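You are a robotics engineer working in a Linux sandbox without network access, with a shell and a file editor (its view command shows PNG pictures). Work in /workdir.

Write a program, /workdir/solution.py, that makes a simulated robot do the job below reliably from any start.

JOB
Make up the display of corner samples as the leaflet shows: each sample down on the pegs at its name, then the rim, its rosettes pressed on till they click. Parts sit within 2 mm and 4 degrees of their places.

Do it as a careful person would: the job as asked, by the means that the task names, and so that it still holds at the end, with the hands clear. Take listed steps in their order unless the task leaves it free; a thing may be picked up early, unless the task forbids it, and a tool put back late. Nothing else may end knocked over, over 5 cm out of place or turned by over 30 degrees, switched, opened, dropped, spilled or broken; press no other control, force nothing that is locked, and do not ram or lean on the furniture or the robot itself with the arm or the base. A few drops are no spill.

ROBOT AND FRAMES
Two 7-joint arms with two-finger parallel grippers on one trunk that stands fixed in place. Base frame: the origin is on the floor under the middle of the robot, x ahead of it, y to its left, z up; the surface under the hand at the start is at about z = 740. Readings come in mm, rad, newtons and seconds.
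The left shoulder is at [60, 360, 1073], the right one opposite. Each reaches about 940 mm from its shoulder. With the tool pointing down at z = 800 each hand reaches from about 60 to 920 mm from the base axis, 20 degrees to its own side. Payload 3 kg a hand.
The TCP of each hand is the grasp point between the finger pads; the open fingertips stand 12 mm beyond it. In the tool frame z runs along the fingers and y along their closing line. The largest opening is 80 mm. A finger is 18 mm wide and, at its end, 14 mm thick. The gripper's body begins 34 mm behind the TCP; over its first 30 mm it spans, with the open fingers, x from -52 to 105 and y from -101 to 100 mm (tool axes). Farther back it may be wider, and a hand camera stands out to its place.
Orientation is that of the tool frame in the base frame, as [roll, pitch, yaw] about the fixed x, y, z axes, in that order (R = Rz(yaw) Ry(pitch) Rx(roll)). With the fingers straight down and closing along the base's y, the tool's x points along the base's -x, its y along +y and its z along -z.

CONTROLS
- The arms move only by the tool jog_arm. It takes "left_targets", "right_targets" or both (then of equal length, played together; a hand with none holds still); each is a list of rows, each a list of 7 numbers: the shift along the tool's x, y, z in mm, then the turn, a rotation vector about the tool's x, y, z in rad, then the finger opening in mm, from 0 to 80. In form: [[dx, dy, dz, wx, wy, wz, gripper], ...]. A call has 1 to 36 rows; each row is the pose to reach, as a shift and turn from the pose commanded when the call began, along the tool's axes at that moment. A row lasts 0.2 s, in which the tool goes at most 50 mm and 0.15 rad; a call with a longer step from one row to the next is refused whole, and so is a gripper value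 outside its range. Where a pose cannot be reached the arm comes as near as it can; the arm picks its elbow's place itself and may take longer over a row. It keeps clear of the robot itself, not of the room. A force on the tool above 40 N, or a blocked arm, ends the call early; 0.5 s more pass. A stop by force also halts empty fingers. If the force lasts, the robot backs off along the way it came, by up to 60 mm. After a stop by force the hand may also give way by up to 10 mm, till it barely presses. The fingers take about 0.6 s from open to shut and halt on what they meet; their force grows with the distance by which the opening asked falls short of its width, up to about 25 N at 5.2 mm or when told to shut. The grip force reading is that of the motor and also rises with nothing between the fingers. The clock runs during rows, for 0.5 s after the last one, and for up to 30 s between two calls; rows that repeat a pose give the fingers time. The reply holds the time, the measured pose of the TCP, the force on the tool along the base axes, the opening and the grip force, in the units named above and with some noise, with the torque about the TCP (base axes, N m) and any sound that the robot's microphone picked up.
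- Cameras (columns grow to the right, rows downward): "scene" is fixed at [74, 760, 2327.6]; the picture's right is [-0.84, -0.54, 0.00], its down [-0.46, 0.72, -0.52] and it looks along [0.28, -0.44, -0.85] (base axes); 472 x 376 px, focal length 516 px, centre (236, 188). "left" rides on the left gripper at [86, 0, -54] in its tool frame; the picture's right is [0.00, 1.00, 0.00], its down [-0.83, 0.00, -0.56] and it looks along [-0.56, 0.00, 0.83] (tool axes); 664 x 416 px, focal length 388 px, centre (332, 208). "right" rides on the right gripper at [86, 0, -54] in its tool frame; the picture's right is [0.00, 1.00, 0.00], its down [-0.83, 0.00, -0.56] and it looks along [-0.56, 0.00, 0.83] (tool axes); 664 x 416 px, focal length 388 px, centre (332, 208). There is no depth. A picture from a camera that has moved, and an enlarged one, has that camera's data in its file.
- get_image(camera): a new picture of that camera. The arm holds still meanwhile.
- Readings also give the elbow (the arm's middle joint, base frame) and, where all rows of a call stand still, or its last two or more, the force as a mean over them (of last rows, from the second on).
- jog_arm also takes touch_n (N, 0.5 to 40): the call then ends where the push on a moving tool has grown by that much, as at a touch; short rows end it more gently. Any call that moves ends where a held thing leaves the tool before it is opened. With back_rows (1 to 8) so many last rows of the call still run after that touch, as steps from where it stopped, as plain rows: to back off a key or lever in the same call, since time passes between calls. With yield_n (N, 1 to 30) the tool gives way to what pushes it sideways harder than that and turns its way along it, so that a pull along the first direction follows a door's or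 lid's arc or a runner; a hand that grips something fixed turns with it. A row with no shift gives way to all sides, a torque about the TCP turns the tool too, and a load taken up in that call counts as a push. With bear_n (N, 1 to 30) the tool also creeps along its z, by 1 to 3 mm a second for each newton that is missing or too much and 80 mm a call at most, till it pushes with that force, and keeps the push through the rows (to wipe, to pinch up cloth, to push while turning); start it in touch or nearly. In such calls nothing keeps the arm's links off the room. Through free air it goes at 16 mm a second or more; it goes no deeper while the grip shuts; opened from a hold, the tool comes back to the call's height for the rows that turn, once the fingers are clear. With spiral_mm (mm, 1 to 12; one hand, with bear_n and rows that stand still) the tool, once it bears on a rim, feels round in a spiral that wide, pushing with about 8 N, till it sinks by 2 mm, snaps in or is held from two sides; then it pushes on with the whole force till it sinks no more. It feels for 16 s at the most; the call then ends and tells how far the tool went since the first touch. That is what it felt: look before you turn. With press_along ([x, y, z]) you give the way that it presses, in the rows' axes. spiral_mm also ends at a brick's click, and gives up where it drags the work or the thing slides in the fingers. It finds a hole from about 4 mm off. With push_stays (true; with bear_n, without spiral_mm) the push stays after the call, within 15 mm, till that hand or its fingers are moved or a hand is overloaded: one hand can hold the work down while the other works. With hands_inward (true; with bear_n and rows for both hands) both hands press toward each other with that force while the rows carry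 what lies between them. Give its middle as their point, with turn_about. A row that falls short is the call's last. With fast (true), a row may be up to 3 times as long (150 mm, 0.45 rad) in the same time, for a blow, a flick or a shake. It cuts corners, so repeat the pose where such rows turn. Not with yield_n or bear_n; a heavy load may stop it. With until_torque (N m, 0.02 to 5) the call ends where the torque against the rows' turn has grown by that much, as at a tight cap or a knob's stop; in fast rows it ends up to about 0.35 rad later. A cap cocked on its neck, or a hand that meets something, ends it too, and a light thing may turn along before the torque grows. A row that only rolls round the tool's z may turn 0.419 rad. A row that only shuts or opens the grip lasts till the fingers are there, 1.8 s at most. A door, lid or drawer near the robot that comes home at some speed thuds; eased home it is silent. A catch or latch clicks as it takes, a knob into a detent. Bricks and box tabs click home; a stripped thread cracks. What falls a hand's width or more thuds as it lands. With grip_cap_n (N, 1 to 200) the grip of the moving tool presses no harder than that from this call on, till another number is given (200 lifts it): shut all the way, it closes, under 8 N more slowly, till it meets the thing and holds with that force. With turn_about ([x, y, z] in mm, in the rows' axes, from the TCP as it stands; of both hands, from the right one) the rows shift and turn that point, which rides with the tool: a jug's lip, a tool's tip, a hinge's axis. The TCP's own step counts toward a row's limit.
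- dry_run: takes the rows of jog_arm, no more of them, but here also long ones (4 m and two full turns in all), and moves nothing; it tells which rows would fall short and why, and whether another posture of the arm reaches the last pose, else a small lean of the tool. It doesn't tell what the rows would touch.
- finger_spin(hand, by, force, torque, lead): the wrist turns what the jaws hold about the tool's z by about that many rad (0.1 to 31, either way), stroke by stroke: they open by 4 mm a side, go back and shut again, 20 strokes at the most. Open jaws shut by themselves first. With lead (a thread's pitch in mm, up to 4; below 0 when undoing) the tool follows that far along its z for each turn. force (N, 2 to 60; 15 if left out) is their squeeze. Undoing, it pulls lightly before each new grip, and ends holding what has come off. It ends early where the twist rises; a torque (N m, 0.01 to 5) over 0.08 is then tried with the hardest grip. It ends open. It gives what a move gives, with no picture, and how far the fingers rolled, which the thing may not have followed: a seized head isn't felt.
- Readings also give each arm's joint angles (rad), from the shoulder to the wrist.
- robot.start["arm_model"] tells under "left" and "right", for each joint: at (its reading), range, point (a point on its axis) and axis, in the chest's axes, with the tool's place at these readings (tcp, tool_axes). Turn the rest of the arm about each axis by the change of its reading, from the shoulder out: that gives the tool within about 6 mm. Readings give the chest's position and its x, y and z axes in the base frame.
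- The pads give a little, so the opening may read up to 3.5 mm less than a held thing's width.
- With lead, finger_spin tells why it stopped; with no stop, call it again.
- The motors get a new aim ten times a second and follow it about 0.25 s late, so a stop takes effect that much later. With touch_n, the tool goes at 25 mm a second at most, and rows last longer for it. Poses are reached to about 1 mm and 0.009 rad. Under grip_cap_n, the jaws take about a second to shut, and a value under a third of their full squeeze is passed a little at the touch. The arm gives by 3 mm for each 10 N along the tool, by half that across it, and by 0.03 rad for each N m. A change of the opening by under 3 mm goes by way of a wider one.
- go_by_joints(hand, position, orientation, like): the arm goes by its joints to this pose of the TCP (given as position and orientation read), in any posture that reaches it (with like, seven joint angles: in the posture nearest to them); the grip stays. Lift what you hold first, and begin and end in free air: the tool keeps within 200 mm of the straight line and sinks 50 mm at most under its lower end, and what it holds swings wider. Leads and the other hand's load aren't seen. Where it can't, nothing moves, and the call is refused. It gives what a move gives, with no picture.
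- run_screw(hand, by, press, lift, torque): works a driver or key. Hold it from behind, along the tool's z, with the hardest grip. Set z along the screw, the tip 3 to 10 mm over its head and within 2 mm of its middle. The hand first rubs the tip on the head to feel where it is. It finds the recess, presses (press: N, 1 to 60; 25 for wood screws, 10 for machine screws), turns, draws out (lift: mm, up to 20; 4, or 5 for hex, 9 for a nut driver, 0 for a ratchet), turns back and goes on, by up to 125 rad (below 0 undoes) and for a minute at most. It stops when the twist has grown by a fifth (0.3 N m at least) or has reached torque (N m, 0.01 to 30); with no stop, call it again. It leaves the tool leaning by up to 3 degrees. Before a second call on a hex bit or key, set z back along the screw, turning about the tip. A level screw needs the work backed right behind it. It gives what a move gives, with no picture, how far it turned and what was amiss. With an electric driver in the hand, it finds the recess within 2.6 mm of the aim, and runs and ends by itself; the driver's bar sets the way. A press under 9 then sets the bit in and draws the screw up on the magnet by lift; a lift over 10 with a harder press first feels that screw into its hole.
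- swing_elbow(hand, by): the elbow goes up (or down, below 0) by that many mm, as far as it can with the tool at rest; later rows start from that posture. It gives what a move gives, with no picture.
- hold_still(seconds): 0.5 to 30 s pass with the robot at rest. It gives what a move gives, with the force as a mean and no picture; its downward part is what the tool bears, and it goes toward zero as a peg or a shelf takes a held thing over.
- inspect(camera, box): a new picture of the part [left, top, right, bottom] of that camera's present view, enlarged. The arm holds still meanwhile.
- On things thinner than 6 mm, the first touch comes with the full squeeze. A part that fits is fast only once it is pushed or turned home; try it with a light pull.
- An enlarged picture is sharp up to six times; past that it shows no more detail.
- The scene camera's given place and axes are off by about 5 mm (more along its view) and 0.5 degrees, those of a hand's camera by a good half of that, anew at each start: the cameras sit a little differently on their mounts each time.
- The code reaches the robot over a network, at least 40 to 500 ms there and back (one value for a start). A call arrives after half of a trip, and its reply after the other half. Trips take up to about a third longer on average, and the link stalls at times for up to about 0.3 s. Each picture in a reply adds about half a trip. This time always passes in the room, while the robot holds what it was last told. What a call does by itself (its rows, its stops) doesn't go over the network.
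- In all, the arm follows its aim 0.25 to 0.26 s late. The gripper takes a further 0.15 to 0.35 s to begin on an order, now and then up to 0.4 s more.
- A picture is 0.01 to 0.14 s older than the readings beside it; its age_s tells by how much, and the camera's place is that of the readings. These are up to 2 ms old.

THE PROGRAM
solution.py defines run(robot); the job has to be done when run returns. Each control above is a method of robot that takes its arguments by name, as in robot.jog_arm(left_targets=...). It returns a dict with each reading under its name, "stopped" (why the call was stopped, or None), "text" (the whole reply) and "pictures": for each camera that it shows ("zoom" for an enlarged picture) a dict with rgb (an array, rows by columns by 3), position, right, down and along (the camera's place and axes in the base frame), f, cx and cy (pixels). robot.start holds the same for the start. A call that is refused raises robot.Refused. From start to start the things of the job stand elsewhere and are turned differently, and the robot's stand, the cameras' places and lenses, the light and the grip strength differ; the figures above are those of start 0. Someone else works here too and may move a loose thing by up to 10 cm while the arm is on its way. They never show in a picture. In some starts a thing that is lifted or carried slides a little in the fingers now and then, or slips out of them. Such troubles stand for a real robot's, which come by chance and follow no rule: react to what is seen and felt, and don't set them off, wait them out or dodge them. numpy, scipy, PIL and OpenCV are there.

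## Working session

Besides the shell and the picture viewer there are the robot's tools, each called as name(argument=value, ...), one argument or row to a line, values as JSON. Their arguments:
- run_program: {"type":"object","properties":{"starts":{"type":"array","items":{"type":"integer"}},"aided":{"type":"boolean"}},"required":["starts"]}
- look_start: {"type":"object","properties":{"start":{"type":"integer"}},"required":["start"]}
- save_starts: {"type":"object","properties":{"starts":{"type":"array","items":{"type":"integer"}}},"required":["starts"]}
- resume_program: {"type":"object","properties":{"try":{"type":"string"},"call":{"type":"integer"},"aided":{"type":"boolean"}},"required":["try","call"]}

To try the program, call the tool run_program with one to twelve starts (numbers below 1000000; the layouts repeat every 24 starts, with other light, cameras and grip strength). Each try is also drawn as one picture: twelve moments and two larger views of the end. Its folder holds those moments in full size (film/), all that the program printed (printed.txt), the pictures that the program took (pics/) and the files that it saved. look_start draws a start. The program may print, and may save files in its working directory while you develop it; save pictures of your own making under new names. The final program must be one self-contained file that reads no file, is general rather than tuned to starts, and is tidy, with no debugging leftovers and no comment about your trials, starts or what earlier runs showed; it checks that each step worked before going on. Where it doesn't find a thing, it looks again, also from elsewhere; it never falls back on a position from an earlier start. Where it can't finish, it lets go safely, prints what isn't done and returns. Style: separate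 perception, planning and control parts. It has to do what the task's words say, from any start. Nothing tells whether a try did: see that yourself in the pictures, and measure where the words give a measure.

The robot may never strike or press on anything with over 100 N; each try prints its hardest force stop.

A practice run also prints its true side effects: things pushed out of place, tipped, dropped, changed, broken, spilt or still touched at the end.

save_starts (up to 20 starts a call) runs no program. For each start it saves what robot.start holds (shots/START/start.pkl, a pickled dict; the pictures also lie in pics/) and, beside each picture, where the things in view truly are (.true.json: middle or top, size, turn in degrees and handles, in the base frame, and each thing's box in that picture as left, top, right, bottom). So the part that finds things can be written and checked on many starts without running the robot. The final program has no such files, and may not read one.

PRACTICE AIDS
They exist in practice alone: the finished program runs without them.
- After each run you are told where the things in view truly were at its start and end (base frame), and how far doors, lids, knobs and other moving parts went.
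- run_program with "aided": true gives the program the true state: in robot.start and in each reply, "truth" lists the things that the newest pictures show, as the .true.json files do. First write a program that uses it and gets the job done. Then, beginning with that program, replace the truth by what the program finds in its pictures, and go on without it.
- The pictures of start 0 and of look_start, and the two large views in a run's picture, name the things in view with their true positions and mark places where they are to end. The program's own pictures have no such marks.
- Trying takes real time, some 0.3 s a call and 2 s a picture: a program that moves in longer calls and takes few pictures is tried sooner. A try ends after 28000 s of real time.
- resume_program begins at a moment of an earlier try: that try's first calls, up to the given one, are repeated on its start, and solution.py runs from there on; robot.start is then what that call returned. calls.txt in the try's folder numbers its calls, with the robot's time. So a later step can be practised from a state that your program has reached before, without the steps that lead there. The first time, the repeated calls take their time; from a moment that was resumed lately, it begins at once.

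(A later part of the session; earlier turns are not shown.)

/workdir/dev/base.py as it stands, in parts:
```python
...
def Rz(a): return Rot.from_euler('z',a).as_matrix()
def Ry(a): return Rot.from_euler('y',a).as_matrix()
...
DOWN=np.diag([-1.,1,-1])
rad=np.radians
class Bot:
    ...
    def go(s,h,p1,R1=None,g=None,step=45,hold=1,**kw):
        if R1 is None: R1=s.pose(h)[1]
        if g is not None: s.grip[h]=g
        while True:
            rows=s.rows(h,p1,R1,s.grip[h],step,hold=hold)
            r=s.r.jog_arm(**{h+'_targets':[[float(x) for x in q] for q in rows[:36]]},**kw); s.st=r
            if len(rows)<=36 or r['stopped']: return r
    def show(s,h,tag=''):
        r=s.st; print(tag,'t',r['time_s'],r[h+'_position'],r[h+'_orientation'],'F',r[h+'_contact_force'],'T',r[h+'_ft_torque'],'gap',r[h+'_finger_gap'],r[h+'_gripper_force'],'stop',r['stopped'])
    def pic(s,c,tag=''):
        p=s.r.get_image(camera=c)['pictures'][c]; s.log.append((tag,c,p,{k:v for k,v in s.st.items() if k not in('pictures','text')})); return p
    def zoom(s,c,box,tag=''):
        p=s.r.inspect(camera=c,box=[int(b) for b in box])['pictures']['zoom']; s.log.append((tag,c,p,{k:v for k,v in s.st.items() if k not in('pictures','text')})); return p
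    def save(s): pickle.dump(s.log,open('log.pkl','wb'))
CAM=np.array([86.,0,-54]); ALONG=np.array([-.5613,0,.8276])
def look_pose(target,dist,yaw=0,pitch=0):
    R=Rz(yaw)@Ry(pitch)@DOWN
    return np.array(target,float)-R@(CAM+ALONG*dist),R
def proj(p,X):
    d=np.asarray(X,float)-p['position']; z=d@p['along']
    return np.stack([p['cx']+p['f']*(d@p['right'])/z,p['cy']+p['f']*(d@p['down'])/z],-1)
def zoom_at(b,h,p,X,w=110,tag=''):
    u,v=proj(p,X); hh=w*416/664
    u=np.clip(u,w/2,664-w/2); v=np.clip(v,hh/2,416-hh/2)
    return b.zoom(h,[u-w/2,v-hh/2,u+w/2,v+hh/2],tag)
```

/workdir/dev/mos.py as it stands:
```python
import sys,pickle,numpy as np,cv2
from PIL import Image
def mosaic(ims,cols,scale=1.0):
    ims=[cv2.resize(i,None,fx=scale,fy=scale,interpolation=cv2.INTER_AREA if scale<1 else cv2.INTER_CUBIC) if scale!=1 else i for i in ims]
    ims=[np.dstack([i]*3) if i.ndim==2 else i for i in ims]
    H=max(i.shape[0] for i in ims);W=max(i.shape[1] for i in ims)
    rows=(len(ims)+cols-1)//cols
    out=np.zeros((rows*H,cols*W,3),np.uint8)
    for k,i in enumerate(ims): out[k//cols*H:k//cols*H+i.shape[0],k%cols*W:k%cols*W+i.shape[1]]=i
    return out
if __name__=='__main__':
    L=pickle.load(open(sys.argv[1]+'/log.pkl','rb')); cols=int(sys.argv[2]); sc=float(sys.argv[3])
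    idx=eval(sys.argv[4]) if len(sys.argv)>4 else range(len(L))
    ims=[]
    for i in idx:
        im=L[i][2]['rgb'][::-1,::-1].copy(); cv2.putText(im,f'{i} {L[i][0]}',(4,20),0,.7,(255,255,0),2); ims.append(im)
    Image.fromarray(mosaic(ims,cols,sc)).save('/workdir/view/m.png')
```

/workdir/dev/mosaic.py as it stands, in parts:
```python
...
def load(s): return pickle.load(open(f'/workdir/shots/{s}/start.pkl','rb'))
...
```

run_program(
  starts=[0],
)

```text
start 0: the program ran to its end; ended at 66 s after 54 calls; force stops 1, the hardest at 40 N; side effects: none; picture: runs/006_start0/film.png
truly, at the start (base frame, mm): gold corner sample middle [566.0, 212.0, 761.0], turned 137.0 degrees; black corner sample middle [679.0, -346.0, 760.0], turned 135.0 degrees; red corner sample middle [702.0, 216.0, 761.0], turned 137.0 degrees; white corner sample middle [770.0, -346.0, 761.0], turned 135.0 degrees; green corner sample middle [543.0, -346.0, 760.0], turned 135.0 degrees; brown corner sample middle [656.0, 215.0, 761.0], turned 137.0 degrees; blue corner sample middle [634.0, -346.0, 761.0], turned 135.0 degrees; silver corner sample middle [520.0, 210.0, 761.0], turned 137.0 degrees; orange corner sample middle [588.0, -346.0, 760.0], turned 135.0 degrees; purple corner sample middle [747.0, 218.0, 761.0], turned 137.0 degrees; beige corner sample middle [725.0, -346.0, 760.0], turned 135.0 degrees; pink corner sample middle [611.0, 213.0, 761.0], turned 137.0 degrees; short rim rail middle [654.0, 310.0, 758.0], turned 2.0 degrees; long rim rail middle [680.0, -441.0, 758.0], turned 0.0 degrees; short rim rail middle [653.0, 358.0, 758.0], turned 2.0 degrees; long rim rail middle [680.0, -489.0, 758.0], turned 0.0 degrees
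truly, at the end (base frame, mm): gold corner sample middle [566.0, 212.0, 761.0], turned 137.0 degrees; black corner sample middle [679.0, -346.0, 760.0], turned 135.0 degrees; red corner sample middle [702.0, 216.0, 761.0], turned 137.0 degrees; white corner sample middle [770.0, -346.0, 761.0], turned 135.0 degrees; green corner sample middle [543.0, -346.0, 760.0], turned 135.0 degrees; brown corner sample middle [656.0, 215.0, 761.0], turned 137.0 degrees; blue corner sample middle [634.0, -346.0, 761.0], turned 135.0 degrees; silver corner sample middle [520.0, 210.0, 761.0], turned 137.0 degrees; orange corner sample middle [588.0, -346.0, 760.0], turned 135.0 degrees; purple corner sample middle [747.0, 218.0, 761.0], turned 137.0 degrees; beige corner sample middle [725.0, -346.0, 760.0], turned 135.0 degrees; pink corner sample middle [611.0, 213.0, 761.0], turned 137.0 degrees; short rim rail middle [654.0, 310.0, 758.0], turned 2.0 degrees; long rim rail middle [680.0, -441.0, 758.0], turned 0.0 degrees; short rim rail middle [653.0, 358.0, 758.0], turned 2.0 degrees; long rim rail middle [680.0, -489.0, 758.0], turned 0.0 degrees
 1029.5] [-3.14, -0.136, -3.14] F [0.5, -0.3, -0.8] T [-0.03, 0.06, 0.0] gap 80.0 0.0 stop None
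[0.314, 0.234, 0.265, 1.861, 0.016, 1.169, 0.569] [196.6, 292.4, 1363.6]
board t 35.7 [553.5, 36.9, 1028.2] [-3.14, -0.136, 3.134] F [-0.2, -0.2, 0.0] T [-0.03, -0.01, 0.01] gap 80.0 0.0 stop None
[0.312, 0.236, 0.265, 1.862, 0.014, 1.168, 0.562] [196.6, 292.4, 1363.6]
board t 39.7 [639.9, 42.4, 886.7] [-3.14, -0.003, 1.574] F [0.5, -0.5, -0.7] T [-0.01, 0.0, -0.02] gap 80.0 0.2 stop None
[0.159, 0.599, 0.386, 1.759, -0.291, 0.843, -0.887] [293.9, 289.5, 1289.3]
board t 42.4 [698.2, 59.1, 944.2] [3.138, -0.002, 0.787] F [0.1, -0.5, -0.3] T [-0.02, 0.0, 0.01] gap 80.0 0.0 stop None
[0.033, 0.674, 0.52, 1.517, -0.368, 1.045, -1.712] [312.1, 310.0, 1275.6]
board t 46.3 [651.9, 14.4, 920.3] [-3.058, 0.012, 2.642] F [-0.6, -0.7, 0.3] T [0.05, -0.03, -0.03] gap 80.0 0.1 stop stopped in row 16 (right hand): the force on the tool passed its limit at 40 N (the readings are from after the stop) (hand on the other arm); the commanded pose is now the measured one
[0.298, 0.585, 0.251, 1.656, -0.068, 0.902, 0.049] [283.4, 270.7, 1291.1]
board t 47.5 [653.0, 16.0, 920.7] [-3.077, 0.012, 2.655] F [0.4, -0.1, -0.5] T [0.0, -0.02, 0.03] gap 80.0 0.0 stop None
[0.309, 0.583, 0.239, 1.655, -0.084, 0.906, 0.072] [282.0, 268.3, 1292.0]
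tray t 50.0 [565.4, 211.9, 891.8] [-3.14, -0.349, 3.14] F [-0.8, -0.1, -0.5] T [-0.01, 0.02, 0.03] gap 80.0 0.1 stop None
[0.141, 0.365, 0.122, 2.026, 0.052, 1.093, 0.23] [244.0, 326.3, 1336.8]
tray t 52.1 [696.3, 212.4, 893.0] [-3.14, -0.349, 3.14] F [-0.1, -0.2, -0.7] T [0.0, 0.01, 0.02] gap 80.0 0.0 stop None
[0.138, 0.73, 0.093, 1.412, 0.014, 1.344, 0.211] [329.2, 313.8, 1256.1]
tray t 56.1 [639.3, 277.6, 938.1] [3.14, -0.176, 1.572] F [-0.1, -0.4, 0.9] T [0.01, 0.01, -0.01] gap 80.0 0.0 stop None
[-0.058, 0.298, 0.25, 2.039, -0.326, 0.871, -1.169] [233.1, 351.5, 1350.6]
tray t 58.8 [582.1, 232.4, 861.8] [3.138, -0.003, 2.362] F [-0.7, -0.7, -0.7] T [-0.03, 0.0, -0.04] gap 80.0 0.1 stop None
[0.021, 0.316, 0.211, 2.267, -0.129, 0.571, -0.447] [233.7, 340.4, 1348.1]
tray t 60.9 [680.6, 230.0, 861.2] [-3.14, 0.002, 2.353] F [-1.1, -0.1, 0.0] T [0.02, -0.01, 0.0] gap 80.0 0.0 stop None
[0.026, 0.541, 0.19, 1.892, -0.145, 0.721, -0.489] [293.6, 337.7, 1303.8]
tray t 65.2 [605.5, 177.4, 927.6] [-3.138, -0.001, -2.098] F [-0.9, 0.1, 0.5] T [0.0, 0.03, 0.04] gap 80.0 0.1 stop None
[0.384, 0.265, -0.063, 2.117, 0.028, 0.757, 1.347] [212.2, 303.8, 1354.4]
```

```bash
cd /workdir; cat runs/006_start0/printed.txt | cut -c1-330 | head -32; python3 dev/mos.py runs/006_start0 5 0.55
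```

```text
board t 3.9 [579.2, -70.4, 1028.7] [-3.142, -0.171, 3.138] F [0.9, 0.2, -0.3] T [-0.02, -0.01, 0.03] gap 80.0 0.1 stop None
[0.33, 0.265, 0.171, 1.806, 0.038, 1.223, 0.485] [208.4, -293.5, 1357.4]
board t 6.2 [597.1, -119.1, 886.6] [3.141, -0.002, -3.141] F [-0.4, -0.1, -0.3] T [-0.05, 0.04, -0.03] gap 80.0 0.0 stop None
[0.309, 0.377, 0.113, 2.073, -0.065, 0.695, 0.464] [241.5, -291.1, 1337.4]
board t 8.9 [610.1, -150.5, 886.5] [-3.14, -0.002, -2.357] F [-0.8, -0.2, -0.1] T [-0.02, -0.01, -0.01] gap 80.0 0.1 stop None
[0.143, 0.384, 0.223, 2.073, -0.134, 0.698, -0.33] [247.3, -316.0, 1334.9]
board t 11.6 [639.1, -164.2, 886.0] [3.138, -0.002, -1.573] F [0.5, -0.2, 0.2] T [0.01, 0.02, 0.04] gap 80.0 0.1 stop None
[0.0, 0.457, 0.34, 1.977, -0.22, 0.745, -1.098] [271.2, -335.0, 1319.7]
board t 14.4 [698.7, -177.8, 944.0] [-3.138, 0.0, -0.778] F [-0.6, 0.4, 0.9] T [0.0, 0.01, 0.04] gap 80.0 0.0 stop None
[-0.133, 0.529, 0.473, 1.73, -0.284, 0.949, -1.911] [287.9, -351.6, 1307.2]
board t 19.3 [629.9, -110.0, 900.4] [-3.14, -0.004, 1.628] F [-0.7, 0.7, -1.0] T [0.0, -0.02, -0.03] gap 80.0 0.1 stop None
[-0.705, 1.508, 1.604, 1.831, -1.497, 1.583, -3.643] [352.7, -500.0, 1098.9]
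board t 21.2 [599.3, -75.7, 886.1] [3.14, 0.003, 1.578] F [-0.8, 0.1, -0.8] T [0.01, 0.02, -0.02] gap 80.0 0.0 stop None
[-0.665, 1.452, 1.545, 1.885, -1.468, 1.511, -3.503] [359.1, -489.1, 1106.7]
tray t 22.7 [596.4, -98.0, 887.1] [-3.121, -0.021, 1.689] F [-0.8, -0.2, 0.3] T [-0.01, 0.02, 0.01] gap 80.0 0.1 stop None
[-0.717, 1.723, 1.7, 1.923, -1.642, 1.735, -3.641] [349.1, -503.2, 1035.7]
tray t 23.8 [596.0, -99.2, 886.9] [-3.121, -0.019, 1.689] F [0.5, -0.1, -1.1] T [-0.01, 0.0, 0.0] gap 80.0 0.0 stop None
[-0.721, 1.721, 1.698, 1.927, -1.641, 1.735, -3.641] [350.2, -506.7, 1035.3]
tray t 24.9 [595.1, -99.5, 887.0] [-3.121, -0.019, 1.689] F [0.5, 0.1, -0.5] T [0.0, -0.04, -0.01] gap 80.0 0.0 stop None
[-0.724, 1.721, 1.698, 1.93, -1.641, 1.735, -3.639] [350.4, -507.1, 1037.5]
tray t 26.1 [593.7, -99.2, 887.0] [-3.121, -0.019, 1.7] F [1.2, 0.1, 0.0] T [0.01, -0.03, -0.03] gap 80.0 0.0 stop None
[-0.724, 1.721, 1.696, 1.934, -1.639, 1.735, -3.646] [350.4, -507.1, 1037.5]
tray t 27.2 [593.9, -100.5, 887.1] [-3.128, -0.017, 1.698] F [0.0, -0.2, -0.1] T [0.02, 0.0, 0.0] gap 80.0 0.0 stop None
[-0.73, 1.719, 1.695, 1.941, -1.644, 1.73, -3.644] [348.4, -506.9, 1034.9]
tray t 28.4 [593.7, -101.5, 887.5] [-3.128, -0.017, 1.7] F [0.3, -0.4, 0.2] T [0.02, 0.01, -0.01] gap 80.0 0.1 stop None
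[-0.742, 1.621, 1.642, 1.941, -1.573, 1.649, -3.643] [348.8, -514.1, 1063.1]
board t 32.7 [551.4, 38.0, 1032.3] [-3.14, -0.136, -3.14] F [0.4, 0.1, -0.1] T [0.03, -0.01, 0.03] gap 80.0 0.1 stop None
[0.312, 0.223, 0.265, 1.866, 0.017, 1.173, 0.567] [194.2, 296.0, 1362.4]
board t 33.8 [553.4, 36.8, 1029.5] [-3.14, -0.136, -3.14] F [0.5, -0.3, -0.8] T [-0.03, 0.06, 0.0] gap 80.0 0.0 stop None
[0.314, 0.234, 0.265, 1.861, 0.016, 1.169, 0.569] [196.6, 292.4, 1363.6]
board t 35.7 [553.5, 36.9, 1028.2] [-3.14, -0.136, 3.134] F [-0.2, -0.2, 0.0] T [-0.03, -0.01, 0.01] gap 80.0 0.0 stop None
[0.312, 0.236, 0.265, 1.862, 0.014, 1.168, 0.562] [196.6, 292.4, 1363.6]
```

View /workdir/view/m.png

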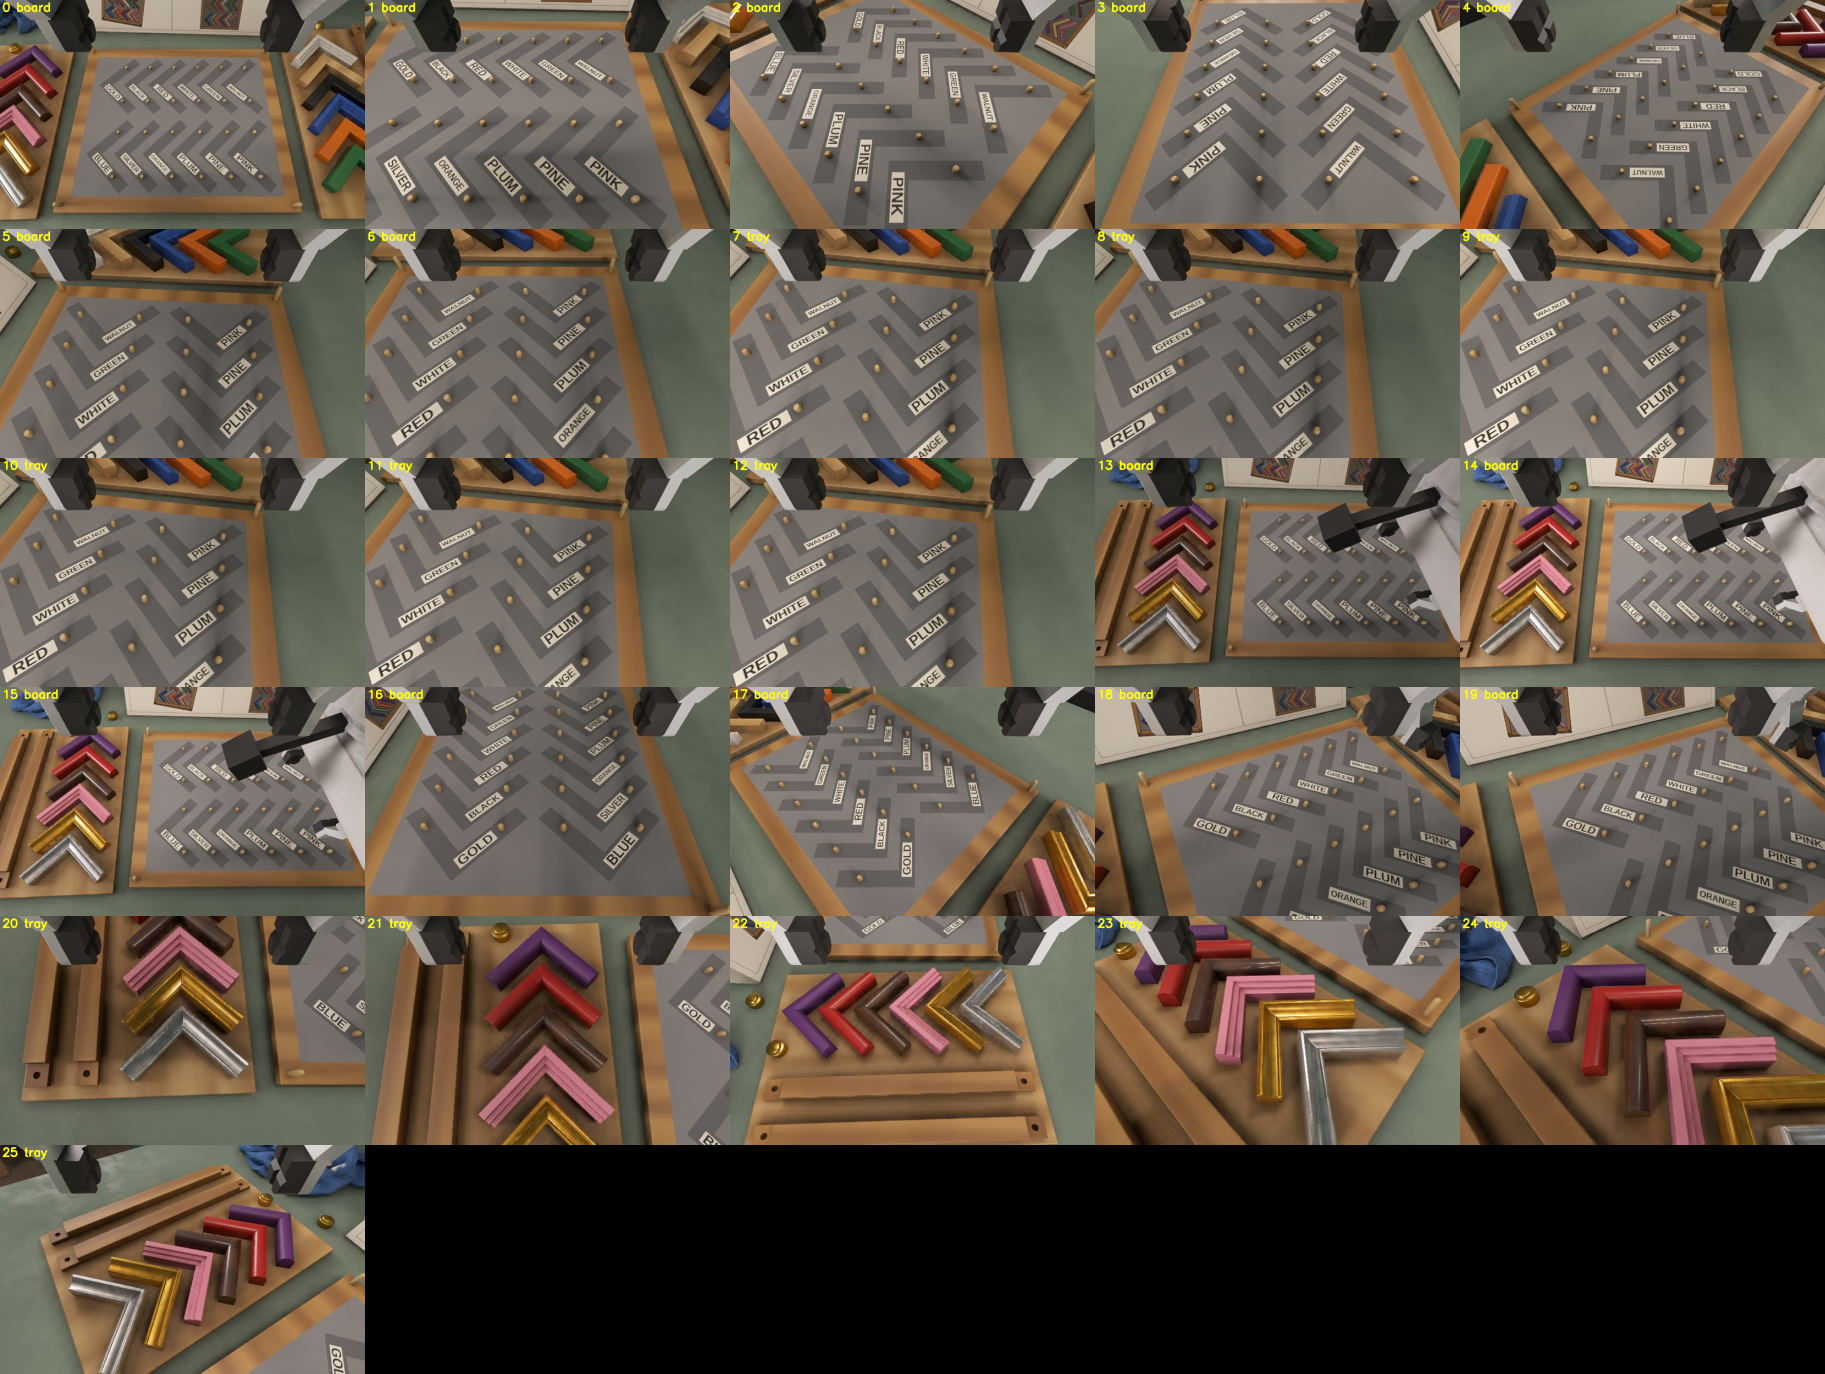

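```bash
cd /workdir; cat > dev/geo.py <<'E'
import numpy as np,cv2,pickle
from PIL import Image
from base import *
from mos import mosaic
def ortho(p,x0,x1,y0,y1,z,res):
    # image: up = +x, left = +y
    xs=np.arange(x1,x0,-res); ys=np.arange(y1,y0,-res)
    X,Y=np.meshgrid(xs,ys,indexing='ij')
    uv=proj(p,np.dstack([X,Y,np.full_like(X,z)])).astype(np.float32)
    return cv2.remap(p['rgb'],uv[...,0]-.5,uv[...,1]-.5,cv2.INTER_CUBIC)
def save(im,n='m'): Image.fromarray(im).save(f'/workdir/view/{n}.png')
def L(r): return pickle.load(open(f'/workdir/runs/{r}/log.pkl','rb'))
E
cd dev; python3 - <<'E'
from geo import *
l=L('006_start0')
im=ortho(l[0][2],500,850,-280,140,752,0.3).copy()
for x in range(500,851,50): cv2.line(im,(0,int((850-x)/.3)),(15,int((850-x)/.3)),(255,0,0),1); cv2.putText(im,str(x),(15,int((850-x)/.3)),0,.5,(255,255,0),1)
save(im)
E
```

```text
(no output)
```

View /workdir/view/m.png

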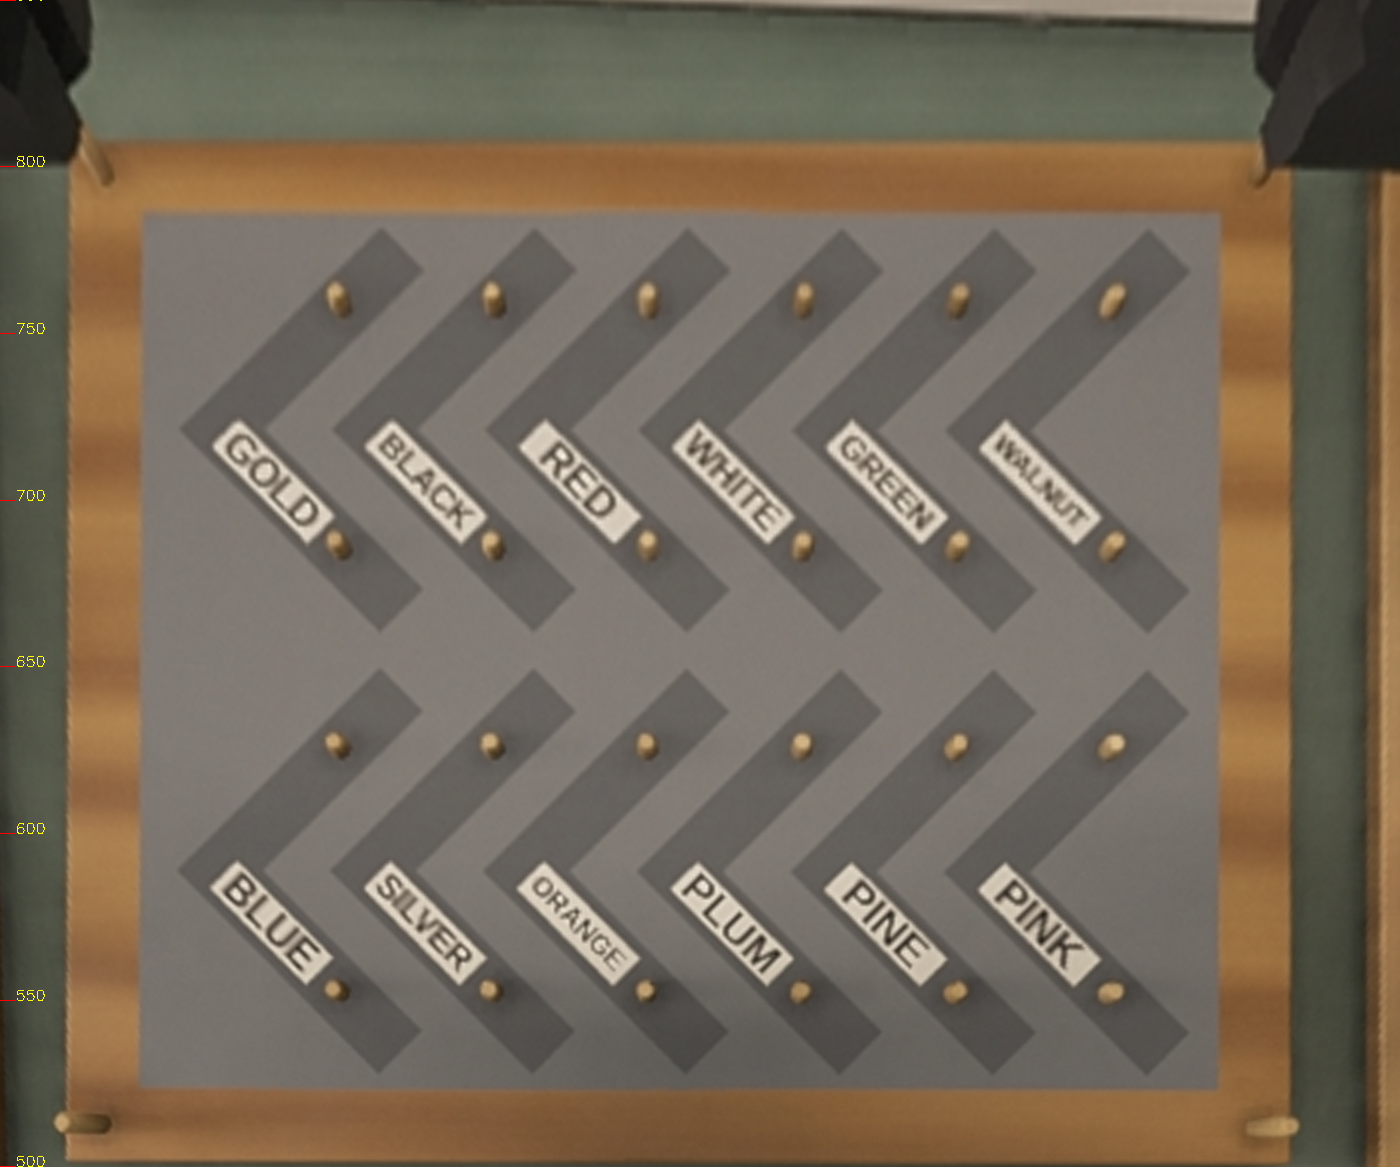

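```bash
cd /workdir/dev; cat > ba.py <<'E'
from geo import *
from scipy.optimize import least_squares
from scipy.ndimage import map_coordinates
np.set_printoptions(precision=3,suppress=True,linewidth=170)
def board_edges(g,step=4.):
    pitch,ap,row,leg,w=g
    P=[];N=[]
    s=np.sqrt(.5)
    for r in(1,-1):
        for k in range(6):
            a=np.array([r*row,ap-k*pitch])
            for sg in(1,-1):
                u=np.array([sg*s,-s]); v=np.array([-sg*s,-s])
                for t in np.arange(4,82,step):
                    if sg==1 or t<9 or t>68: P.append(a+u*t);N.append(-v)
                    if t>22 and (t>72 or (sg==1 and t<52)): P.append(a+u*t+v*w);N.append(v)
                for t in (4,9,14): P.append(a+u*leg+v*t);N.append(u)
    return np.array(P),np.array(N)
def cam(p,c,fs=1):
    A=np.stack([p['right'],p['down'],p['along']],1); U,_,V=np.linalg.svd(A); A=U@V
    return p['position']+A@c[3:6],A@Rot.from_rotvec(c[:3]).as_matrix()
def pr(p,c,X,fs=0,k1=0):
    C,A=cam(p,c); q=(X-C)@A; xy=q[:,:2]/q[:,2:]; xy=xy*(1+k1*(xy**2).sum(1,keepdims=True))
    return xy*p['f']*(1+fs)+[p['cx'],p['cy']]
def world(b,P): 
    R=Rz(b[3]); return np.c_[P,np.zeros(len(P))]@R.T+b[:3]
def measure(p,c,b,g,rng,fs=0,k1=0):
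    P,N=board_edges(g); T=np.c_[-N[:,1],N[:,0]]
    u=pr(p,c,world(b,P),fs,k1); t=pr(p,c,world(b,P+T),fs,k1)-u; n0=pr(p,c,world(b,P+N),fs,k1)-u
    t/=np.linalg.norm(t,axis=1,keepdims=True); n=np.c_[-t[:,1],t[:,0]]; n*=np.sign((n*n0).sum(1))[:,None]
    G=np.log(cv2.GaussianBlur(p['rgb'].astype(np.float32).mean(2),(0,0),.7)+5)
    s=np.arange(-rng-1,rng+1.01,.5)
    pts=u[:,None,None]+n[:,None,None]*s[None,:,None,None]+t[:,None,None]*np.array([-1.5,0,1.5])[None,None,:,None]
    pr_=map_coordinates(G,[pts[...,1]-.5,pts[...,0]-.5],order=1,cval=np.nan).mean(2)
    d=pr_[:,4:]-pr_[:,:-4]; ok=~np.isnan(d).any(1); d=np.nan_to_num(d)
    i=d.argmax(1); ok&=(i>0)&(i<d.shape[1]-1); i=np.clip(i,1,d.shape[1]-2); k=np.arange(len(i))
    a,m,e=d[k,i-1],d[k,i],d[k,i+1]; off=s[2:-2][i]+.25*(a-e)/np.minimum(a-2*m+e,-1e-6)
    ok&=(m>.07)&(m<.33)
    return np.where(ok)[0],(u+n*off[:,None])[ok],n[ok]
if __name__=='__main__':
  l=L('006_start0')
  for i in (0,1,3,5,13,16,20):
    tag,h,p,st=l[i]; R=Rot.from_euler('xyz',st[h+'_orientation']).as_matrix(); print(h,R.T@(p['position']-st[h+'_position']),R.T@p['along'],R.T@p['right'])
  idx=[0,1,2,3,4,5,6,7,13,16,17,18]
  for free in (0,1):
    x=np.r_[654.5,-64,753.5,0, np.zeros(12), 45.7,149,66,85,18, 0,0,0,0]
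    def un(x,h): 
        j=h=='left'; return x[4+6*j:10+6*j],x[:4],x[16:21],x[21+2*j]*free,x[22+2*j]*free
    for rng in (7,5,3,2,2):
        M=[]
        for i in idx:
            c,b,g,fs,k1=un(x,l[i][1]); M.append(measure(l[i][2],c,b,g,rng,fs,k1))
        def res(x,split=False):
            o=[];P=board_edges(x[16:21])[0]
            for i,(k,u,n) in zip(idx,M):
                c,b,g,fs,k1=un(x,l[i][1]); o.append(((pr(l[i][2],c,world(b,P[k]),fs,k1)-u)*n).sum(1))
            return o if split else np.concatenate(o)
        x=least_squares(res,x,loss='cauchy',f_scale=rng/6,x_scale='jac').x
    print('board',x[:4],'\nR',np.degrees(x[4:7]),x[7:10],'\nL',np.degrees(x[10:13]),x[13:16],'\ng',x[16:21],x[21:]*100)
    print([(len(r),round(float(np.median(abs(r))),2)) for r in res(x,True)])
    if not free: pickle.dump(x,open('cal0.pkl','wb'))
    for i,(k,u,n) in zip(idx,M):
        c,b,g,fs,k1=un(x,l[i][1]);P=board_edges(g)[0]
        y=least_squares(lambda d:((pr(l[i][2],c,world(b+d,P[k]),fs,k1)-u)*n).sum(1),np.zeros(4),loss='cauchy',f_scale=.3)
        print(i,y.x[:3],np.degrees(y.x[3]).round(3),np.median(abs(y.fun)).round(3))
E
time python3 ba.py
```

```text
right [ 86.288   0.25  -54.816] [-0.561 -0.001  0.827] [-0.     1.     0.002]
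right [ 86.01    0.284 -55.128] [-0.561 -0.001  0.827] [-0.001  1.     0.001]
right [ 86.009  -0.492 -54.83 ] [-0.562  0.001  0.827] [ 0.     1.    -0.002]
right [ 86.864  -0.133 -54.653] [-0.563 -0.002  0.826] [-0.     1.     0.002]
left [ 84.337  -0.265 -54.266] [-0.561 -0.     0.828] [-0.  1. -0.]
left [ 85.858   1.688 -54.145] [-0.562 -0.     0.827] [0. 1. 0.]
left [ 84.533  -0.584 -54.796] [-0.561 -0.001  0.828] [-0.001  1.     0.   ]
board [655.743  73.756 755.978  -0.004] 
R [-0.1    0.036  0.066] [-2.027  1.13   1.526] 
L [ 0.074 -0.267  0.138] [1.651 0.995 3.11 ] 
g [45.396  9.191 65.3   84.852 17.96 ] [0. 0. 0. 0.]
[(504, 0.07), (448, 0.07), (475, 0.14), (474, 0.1), (495, 0.18), (301, 0.12), (342, 0.1), (307, 0.15), (394, 0.11), (458, 0.11), (501, 0.13), (95, 0.47)]
0 [-0.218  0.082  0.181] 0.032 0.045
1 [-0.092  0.011 -0.013] 0.013 0.055
2 [-0.093  0.27  -0.094] -0.029 0.073
3 [ 0.038  0.025 -0.086] -0.022 0.078
4 [-0.039  0.152  0.134] 0.02 0.083
5 [ 0.023 -0.041  0.132] 0.015 0.055
6 [-0.126 -0.039 -0.039] 0.019 0.059
7 [ 0.374 -0.362 -0.166] 0.007 0.057
13 [ 1.246 -1.172 -0.166] -0.033 0.063
16 [ 0.801 -0.895 -0.113] -0.027 0.069
17 [ 0.357 -0.196 -0.075] -0.036 0.07
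18 [8292.387 8331.891  422.427] -179.448 0.089
board [  636.004 -4157.247   754.862    -0.005] 
R [-0.159  0.019  0.088] [-1.947  0.264  2.036] 
L [ 0.012 -0.264  0.156] [1.534 0.077 3.205] 
g [  45.369 4240.119   65.261   84.804   17.95 ] [ 0.293 -0.095  0.4   -0.114]
[(504, 0.07), (448, 0.08), (475, 0.12), (473, 0.1), (495, 0.19), (301, 0.12), (342, 0.1), (307, 0.12), (355, 0.11), (483, 0.13), (497, 0.13), (95, 0.44)]
0 [ 3.091  0.067 -0.045] 0.044 0.046
1 [ 1.457  0.009 -0.001] 0.021 0.062
2 [-1.893  0.258 -0.078] -0.024 0.077
3 [-1.796  0.004 -0.08 ] -0.025 0.075
4 [2.065 0.254 0.019] 0.03 0.077
5 [ 0.742 -0.064  0.154] 0.009 0.061
6 [ 0.869 -0.032  0.003] 0.013 0.061
7 [ 0.636 -0.347 -0.135] 0.004 0.059
13 [ 0.198 -1.158 -0.37 ] -0.014 0.069
16 [-1.46  -0.71  -0.016] -0.029 0.069
17 [-2.256 -0.032 -0.053] -0.034 0.067
18 [184.994 195.352  -1.675] -0.189 0.085
real	0m16.069s
user	0m24.586s
sys	0m0.152s
```

```bash
cd /workdir; python3 - <<'E'
s=open('dev/base.py').read()
s=s.replace("p=s.r.get_image(camera=c)['pictures'][c]; s.log","r=s.r.get_image(camera=c); p=r['pictures'][c]; s.st={**s.st,**r}; s.log")
s=s.replace("p=s.r.inspect(camera=c,box=[int(b) for b in box])['pictures']['zoom']; s.log","r=s.r.inspect(camera=c,box=[int(b) for b in box]); p=r['pictures']['zoom']; s.st={**s.st,**r}; s.log")
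open('dev/base.py','w').write(s)
E
cat > dev/e4.py <<'E'
def run(robot):
    b=Bot(robot)
    def view(h,t,d,yaw=0,pitch=0,tag=''):
        r=b.go(h,*look_pose(t,d,rad(yaw),rad(pitch)),hold=3); return b.pic(h,tag)
    b.go('left',[450,380,1050],DOWN)
    h='right'
    print(robot.get_image(camera=h)['text'])
    for tgt in ([640,-120,850],[560,-200,820],[561,-200,820],[561,-199.5,820],[561,-199.5,810]):
        b.go(h,tgt,DOWN,hold=0); b.show(h,str(tgt))
        for k in range(5):
            b.st=robot.hold_still(seconds=.5); print('   ',b.st['time_s'],b.st[h+'_position'],b.st[h+'_orientation'])
    b.go(h,[560,-200,900],DOWN)
    for t,d,y,pt in [([580,-346,750],230,0,20),([700,-346,750],230,0,20),([620,-346,750],200,45,0),([720,-346,750],200,45,0),([660,-380,750],280,90,10),([660,-380,750],280,0,10),([660,-380,750],280,-60,0)]:
        p=view(h,t,d,y,pt,'tray')
    b.go(h,[450,-100,900],DOWN,g=30)
    b.go(h,[450,-100,900],Rz(rad(90))@DOWN,g=30)
    h='left'
    R=Rz(rad(-90))@Ry(rad(-50))@DOWN
    b.go(h,[450,250,1000],Rz(rad(-90))@DOWN)
    r=b.go(h,np.array([450,-100,915])-R@(CAM+ALONG*330),R,hold=4); b.show(h)
    p=b.pic(h,'hand'); b.show('right')
    zoom_at(b,h,p,[450,-100,910],120,'finger')
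    b.go('right',[450,-100,900],DOWN,g=30,hold=4)
    p=b.pic(h,'hand')
    zoom_at(b,h,p,[430,-100,925],260,'finger')
    b.save()
E
cat dev/base.py dev/e4.py > solution.py
```

```text
(no output)
```

run_program(
  starts=[0],
  aided=true,
)

```text
start 0: the program ran to its end; ended at 75 s after 56 calls; force stops 0; side effects: none; picture: runs/007_start0/film.png
truly, at the start (base frame, mm): gold corner sample middle [566.0, 212.0, 761.0], turned 137.0 degrees; black corner sample middle [679.0, -346.0, 760.0], turned 135.0 degrees; red corner sample middle [702.0, 216.0, 761.0], turned 137.0 degrees; white corner sample middle [770.0, -346.0, 761.0], turned 135.0 degrees; green corner sample middle [543.0, -346.0, 760.0], turned 135.0 degrees; brown corner sample middle [656.0, 215.0, 761.0], turned 137.0 degrees; blue corner sample middle [634.0, -346.0, 761.0], turned 135.0 degrees; silver corner sample middle [520.0, 210.0, 761.0], turned 137.0 degrees; orange corner sample middle [588.0, -346.0, 760.0], turned 135.0 degrees; purple corner sample middle [747.0, 218.0, 761.0], turned 137.0 degrees; beige corner sample middle [725.0, -346.0, 760.0], turned 135.0 degrees; pink corner sample middle [611.0, 213.0, 761.0], turned 137.0 degrees; short rim rail middle [654.0, 310.0, 758.0], turned 2.0 degrees; long rim rail middle [680.0, -441.0, 758.0], turned 0.0 degrees; short rim rail middle [653.0, 358.0, 758.0], turned 2.0 degrees; long rim rail middle [680.0, -489.0, 758.0], turned 0.0 degrees
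truly, at the end (base frame, mm): gold corner sample middle [566.0, 212.0, 761.0], turned 137.0 degrees; black corner sample middle [679.0, -346.0, 760.0], turned 135.0 degrees; red corner sample middle [702.0, 216.0, 761.0], turned 137.0 degrees; white corner sample middle [770.0, -346.0, 761.0], turned 135.0 degrees; green corner sample middle [543.0, -346.0, 760.0], turned 135.0 degrees; brown corner sample middle [656.0, 215.0, 761.0], turned 137.0 degrees; blue corner sample middle [634.0, -346.0, 761.0], turned 135.0 degrees; silver corner sample middle [520.0, 210.0, 761.0], turned 137.0 degrees; orange corner sample middle [588.0, -346.0, 760.0], turned 135.0 degrees; purple corner sample middle [747.0, 218.0, 761.0], turned 137.0 degrees; beige corner sample middle [725.0, -346.0, 760.0], turned 135.0 degrees; pink corner sample middle [611.0, 213.0, 761.0], turned 137.0 degrees; short rim rail middle [654.0, 310.0, 758.0], turned 2.0 degrees; long rim rail middle [680.0, -441.0, 758.0], turned 0.0 degrees; short rim rail middle [653.0, 358.0, 758.0], turned 2.0 degrees; long rim rail middle [680.0, -489.0, 758.0], turned 0.0 degrees
taken
[640, -120, 850] t 3.9 [639.4, -120.8, 849.7] [3.141, -0.002, -3.142] F [0.0, 0.0, 0.3] T [0.0, 0.0, 0.0] gap 80.0 0.0 stop None
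    5.0 [639.3, -120.8, 848.6] [3.141, 0.0, -3.142]
    6.2 [639.3, -120.8, 848.7] [3.141, 0.0, -3.142]
    7.4 [639.3, -120.8, 848.7] [3.141, 0.0, -3.142]
    8.6 [639.3, -120.8, 848.7] [3.141, 0.0, -3.142]
    9.7 [639.3, -120.8, 848.7] [3.141, 0.0, -3.142]
[560, -200, 820] t 11.0 [560.3, -198.6, 821.3] [3.14, 0.002, -3.14] F [-0.8, 1.2, -0.9] T [0.0, -0.01, 0.01] gap 80.0 0.0 stop None
    12.2 [560.6, -198.9, 821.5] [3.141, 0.0, -3.14]
    13.3 [560.6, -198.9, 821.5] [3.141, 0.0, -3.14]
    14.5 [560.6, -198.9, 821.5] [3.141, 0.0, -3.14]
    15.7 [560.6, -198.9, 821.5] [3.141, 0.0, -3.14]
    16.8 [560.6, -198.9, 821.5] [3.141, 0.0, -3.14]
[561, -200, 820] t 17.7 [561.1, -200.1, 819.5] [3.141, 0.0, -3.142] F [0.0, 0.3, -0.6] T [0.02, 0.01, 0.03] gap 80.0 0.1 stop None
    18.9 [561.1, -200.0, 819.5] [3.141, 0.0, -3.14]
    20.0 [561.1, -200.0, 819.5] [3.141, 0.0, -3.142]
    21.2 [561.1, -200.0, 819.5] [3.141, 0.0, -3.142]
    22.3 [561.1, -200.0, 819.5] [3.141, 0.0, -3.142]
    23.5 [561.1, -200.0, 819.5] [3.141, 0.0, -3.142]
[561, -199.5, 820] t 24.4 [561.1, -199.8, 820.7] [3.141, 0.0, -3.142] F [-0.4, -0.1, 0.5] T [0.04, -0.02, 0.0] gap 80.0 0.1 stop None
    25.5 [561.1, -199.8, 820.7] [3.141, 0.0, -3.142]
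    26.7 [561.1, -199.8, 820.7] [3.141, 0.0, -3.142]
    27.8 [561.1, -199.8, 820.7] [3.141, 0.0, -3.142]
    29.0 [561.1, -199.8, 820.7] [3.141, 0.0, -3.14]
    30.1 [561.1, -199.8, 820.7] [3.141, 0.0, -3.142]
[561, -199.5, 810] t 31.0 [561.2, -199.9, 809.5] [3.141, 0.0, -3.142] F [0.4, 0.2, 0.2] T [0.0, -0.05, 0.02] gap 80.0 0.2 stop None
    32.2 [561.1, -200.0, 809.6] [3.141, 0.0, -3.142]
    33.4 [561.1, -200.0, 809.6] [3.141, 0.0, -3.142]
    34.5 [561.1, -200.0, 809.6] [3.141, 0.0, -3.142]
    35.8 [561.1, -200.0, 809.6] [3.141, 0.0, -3.142]
    36.9 [561.1, -200.0, 809.6] [3.141, 0.0, -3.142]
 t 69.6 [449.9, 131.3, 980.5] [-3.136, 0.876, 1.576] F [-0.8, 0.4, 0.7] T [0.0, 0.01, 0.0] gap 80.0 0.1 stop None
 t 69.6 [449.8, -101.0, 900.1] [3.14, -0.003, -1.569] F [0.0, 0.6, -0.1] T [-0.03, 0.0, 0.01] gap 30.8 0.0 stop None
```

```bash
cd /workdir; python3 dev/mos.py runs/007_start0 3 0.9 "[0,1,2,3,4,5,7,8,9,10]"
```

```text
(no output)
```

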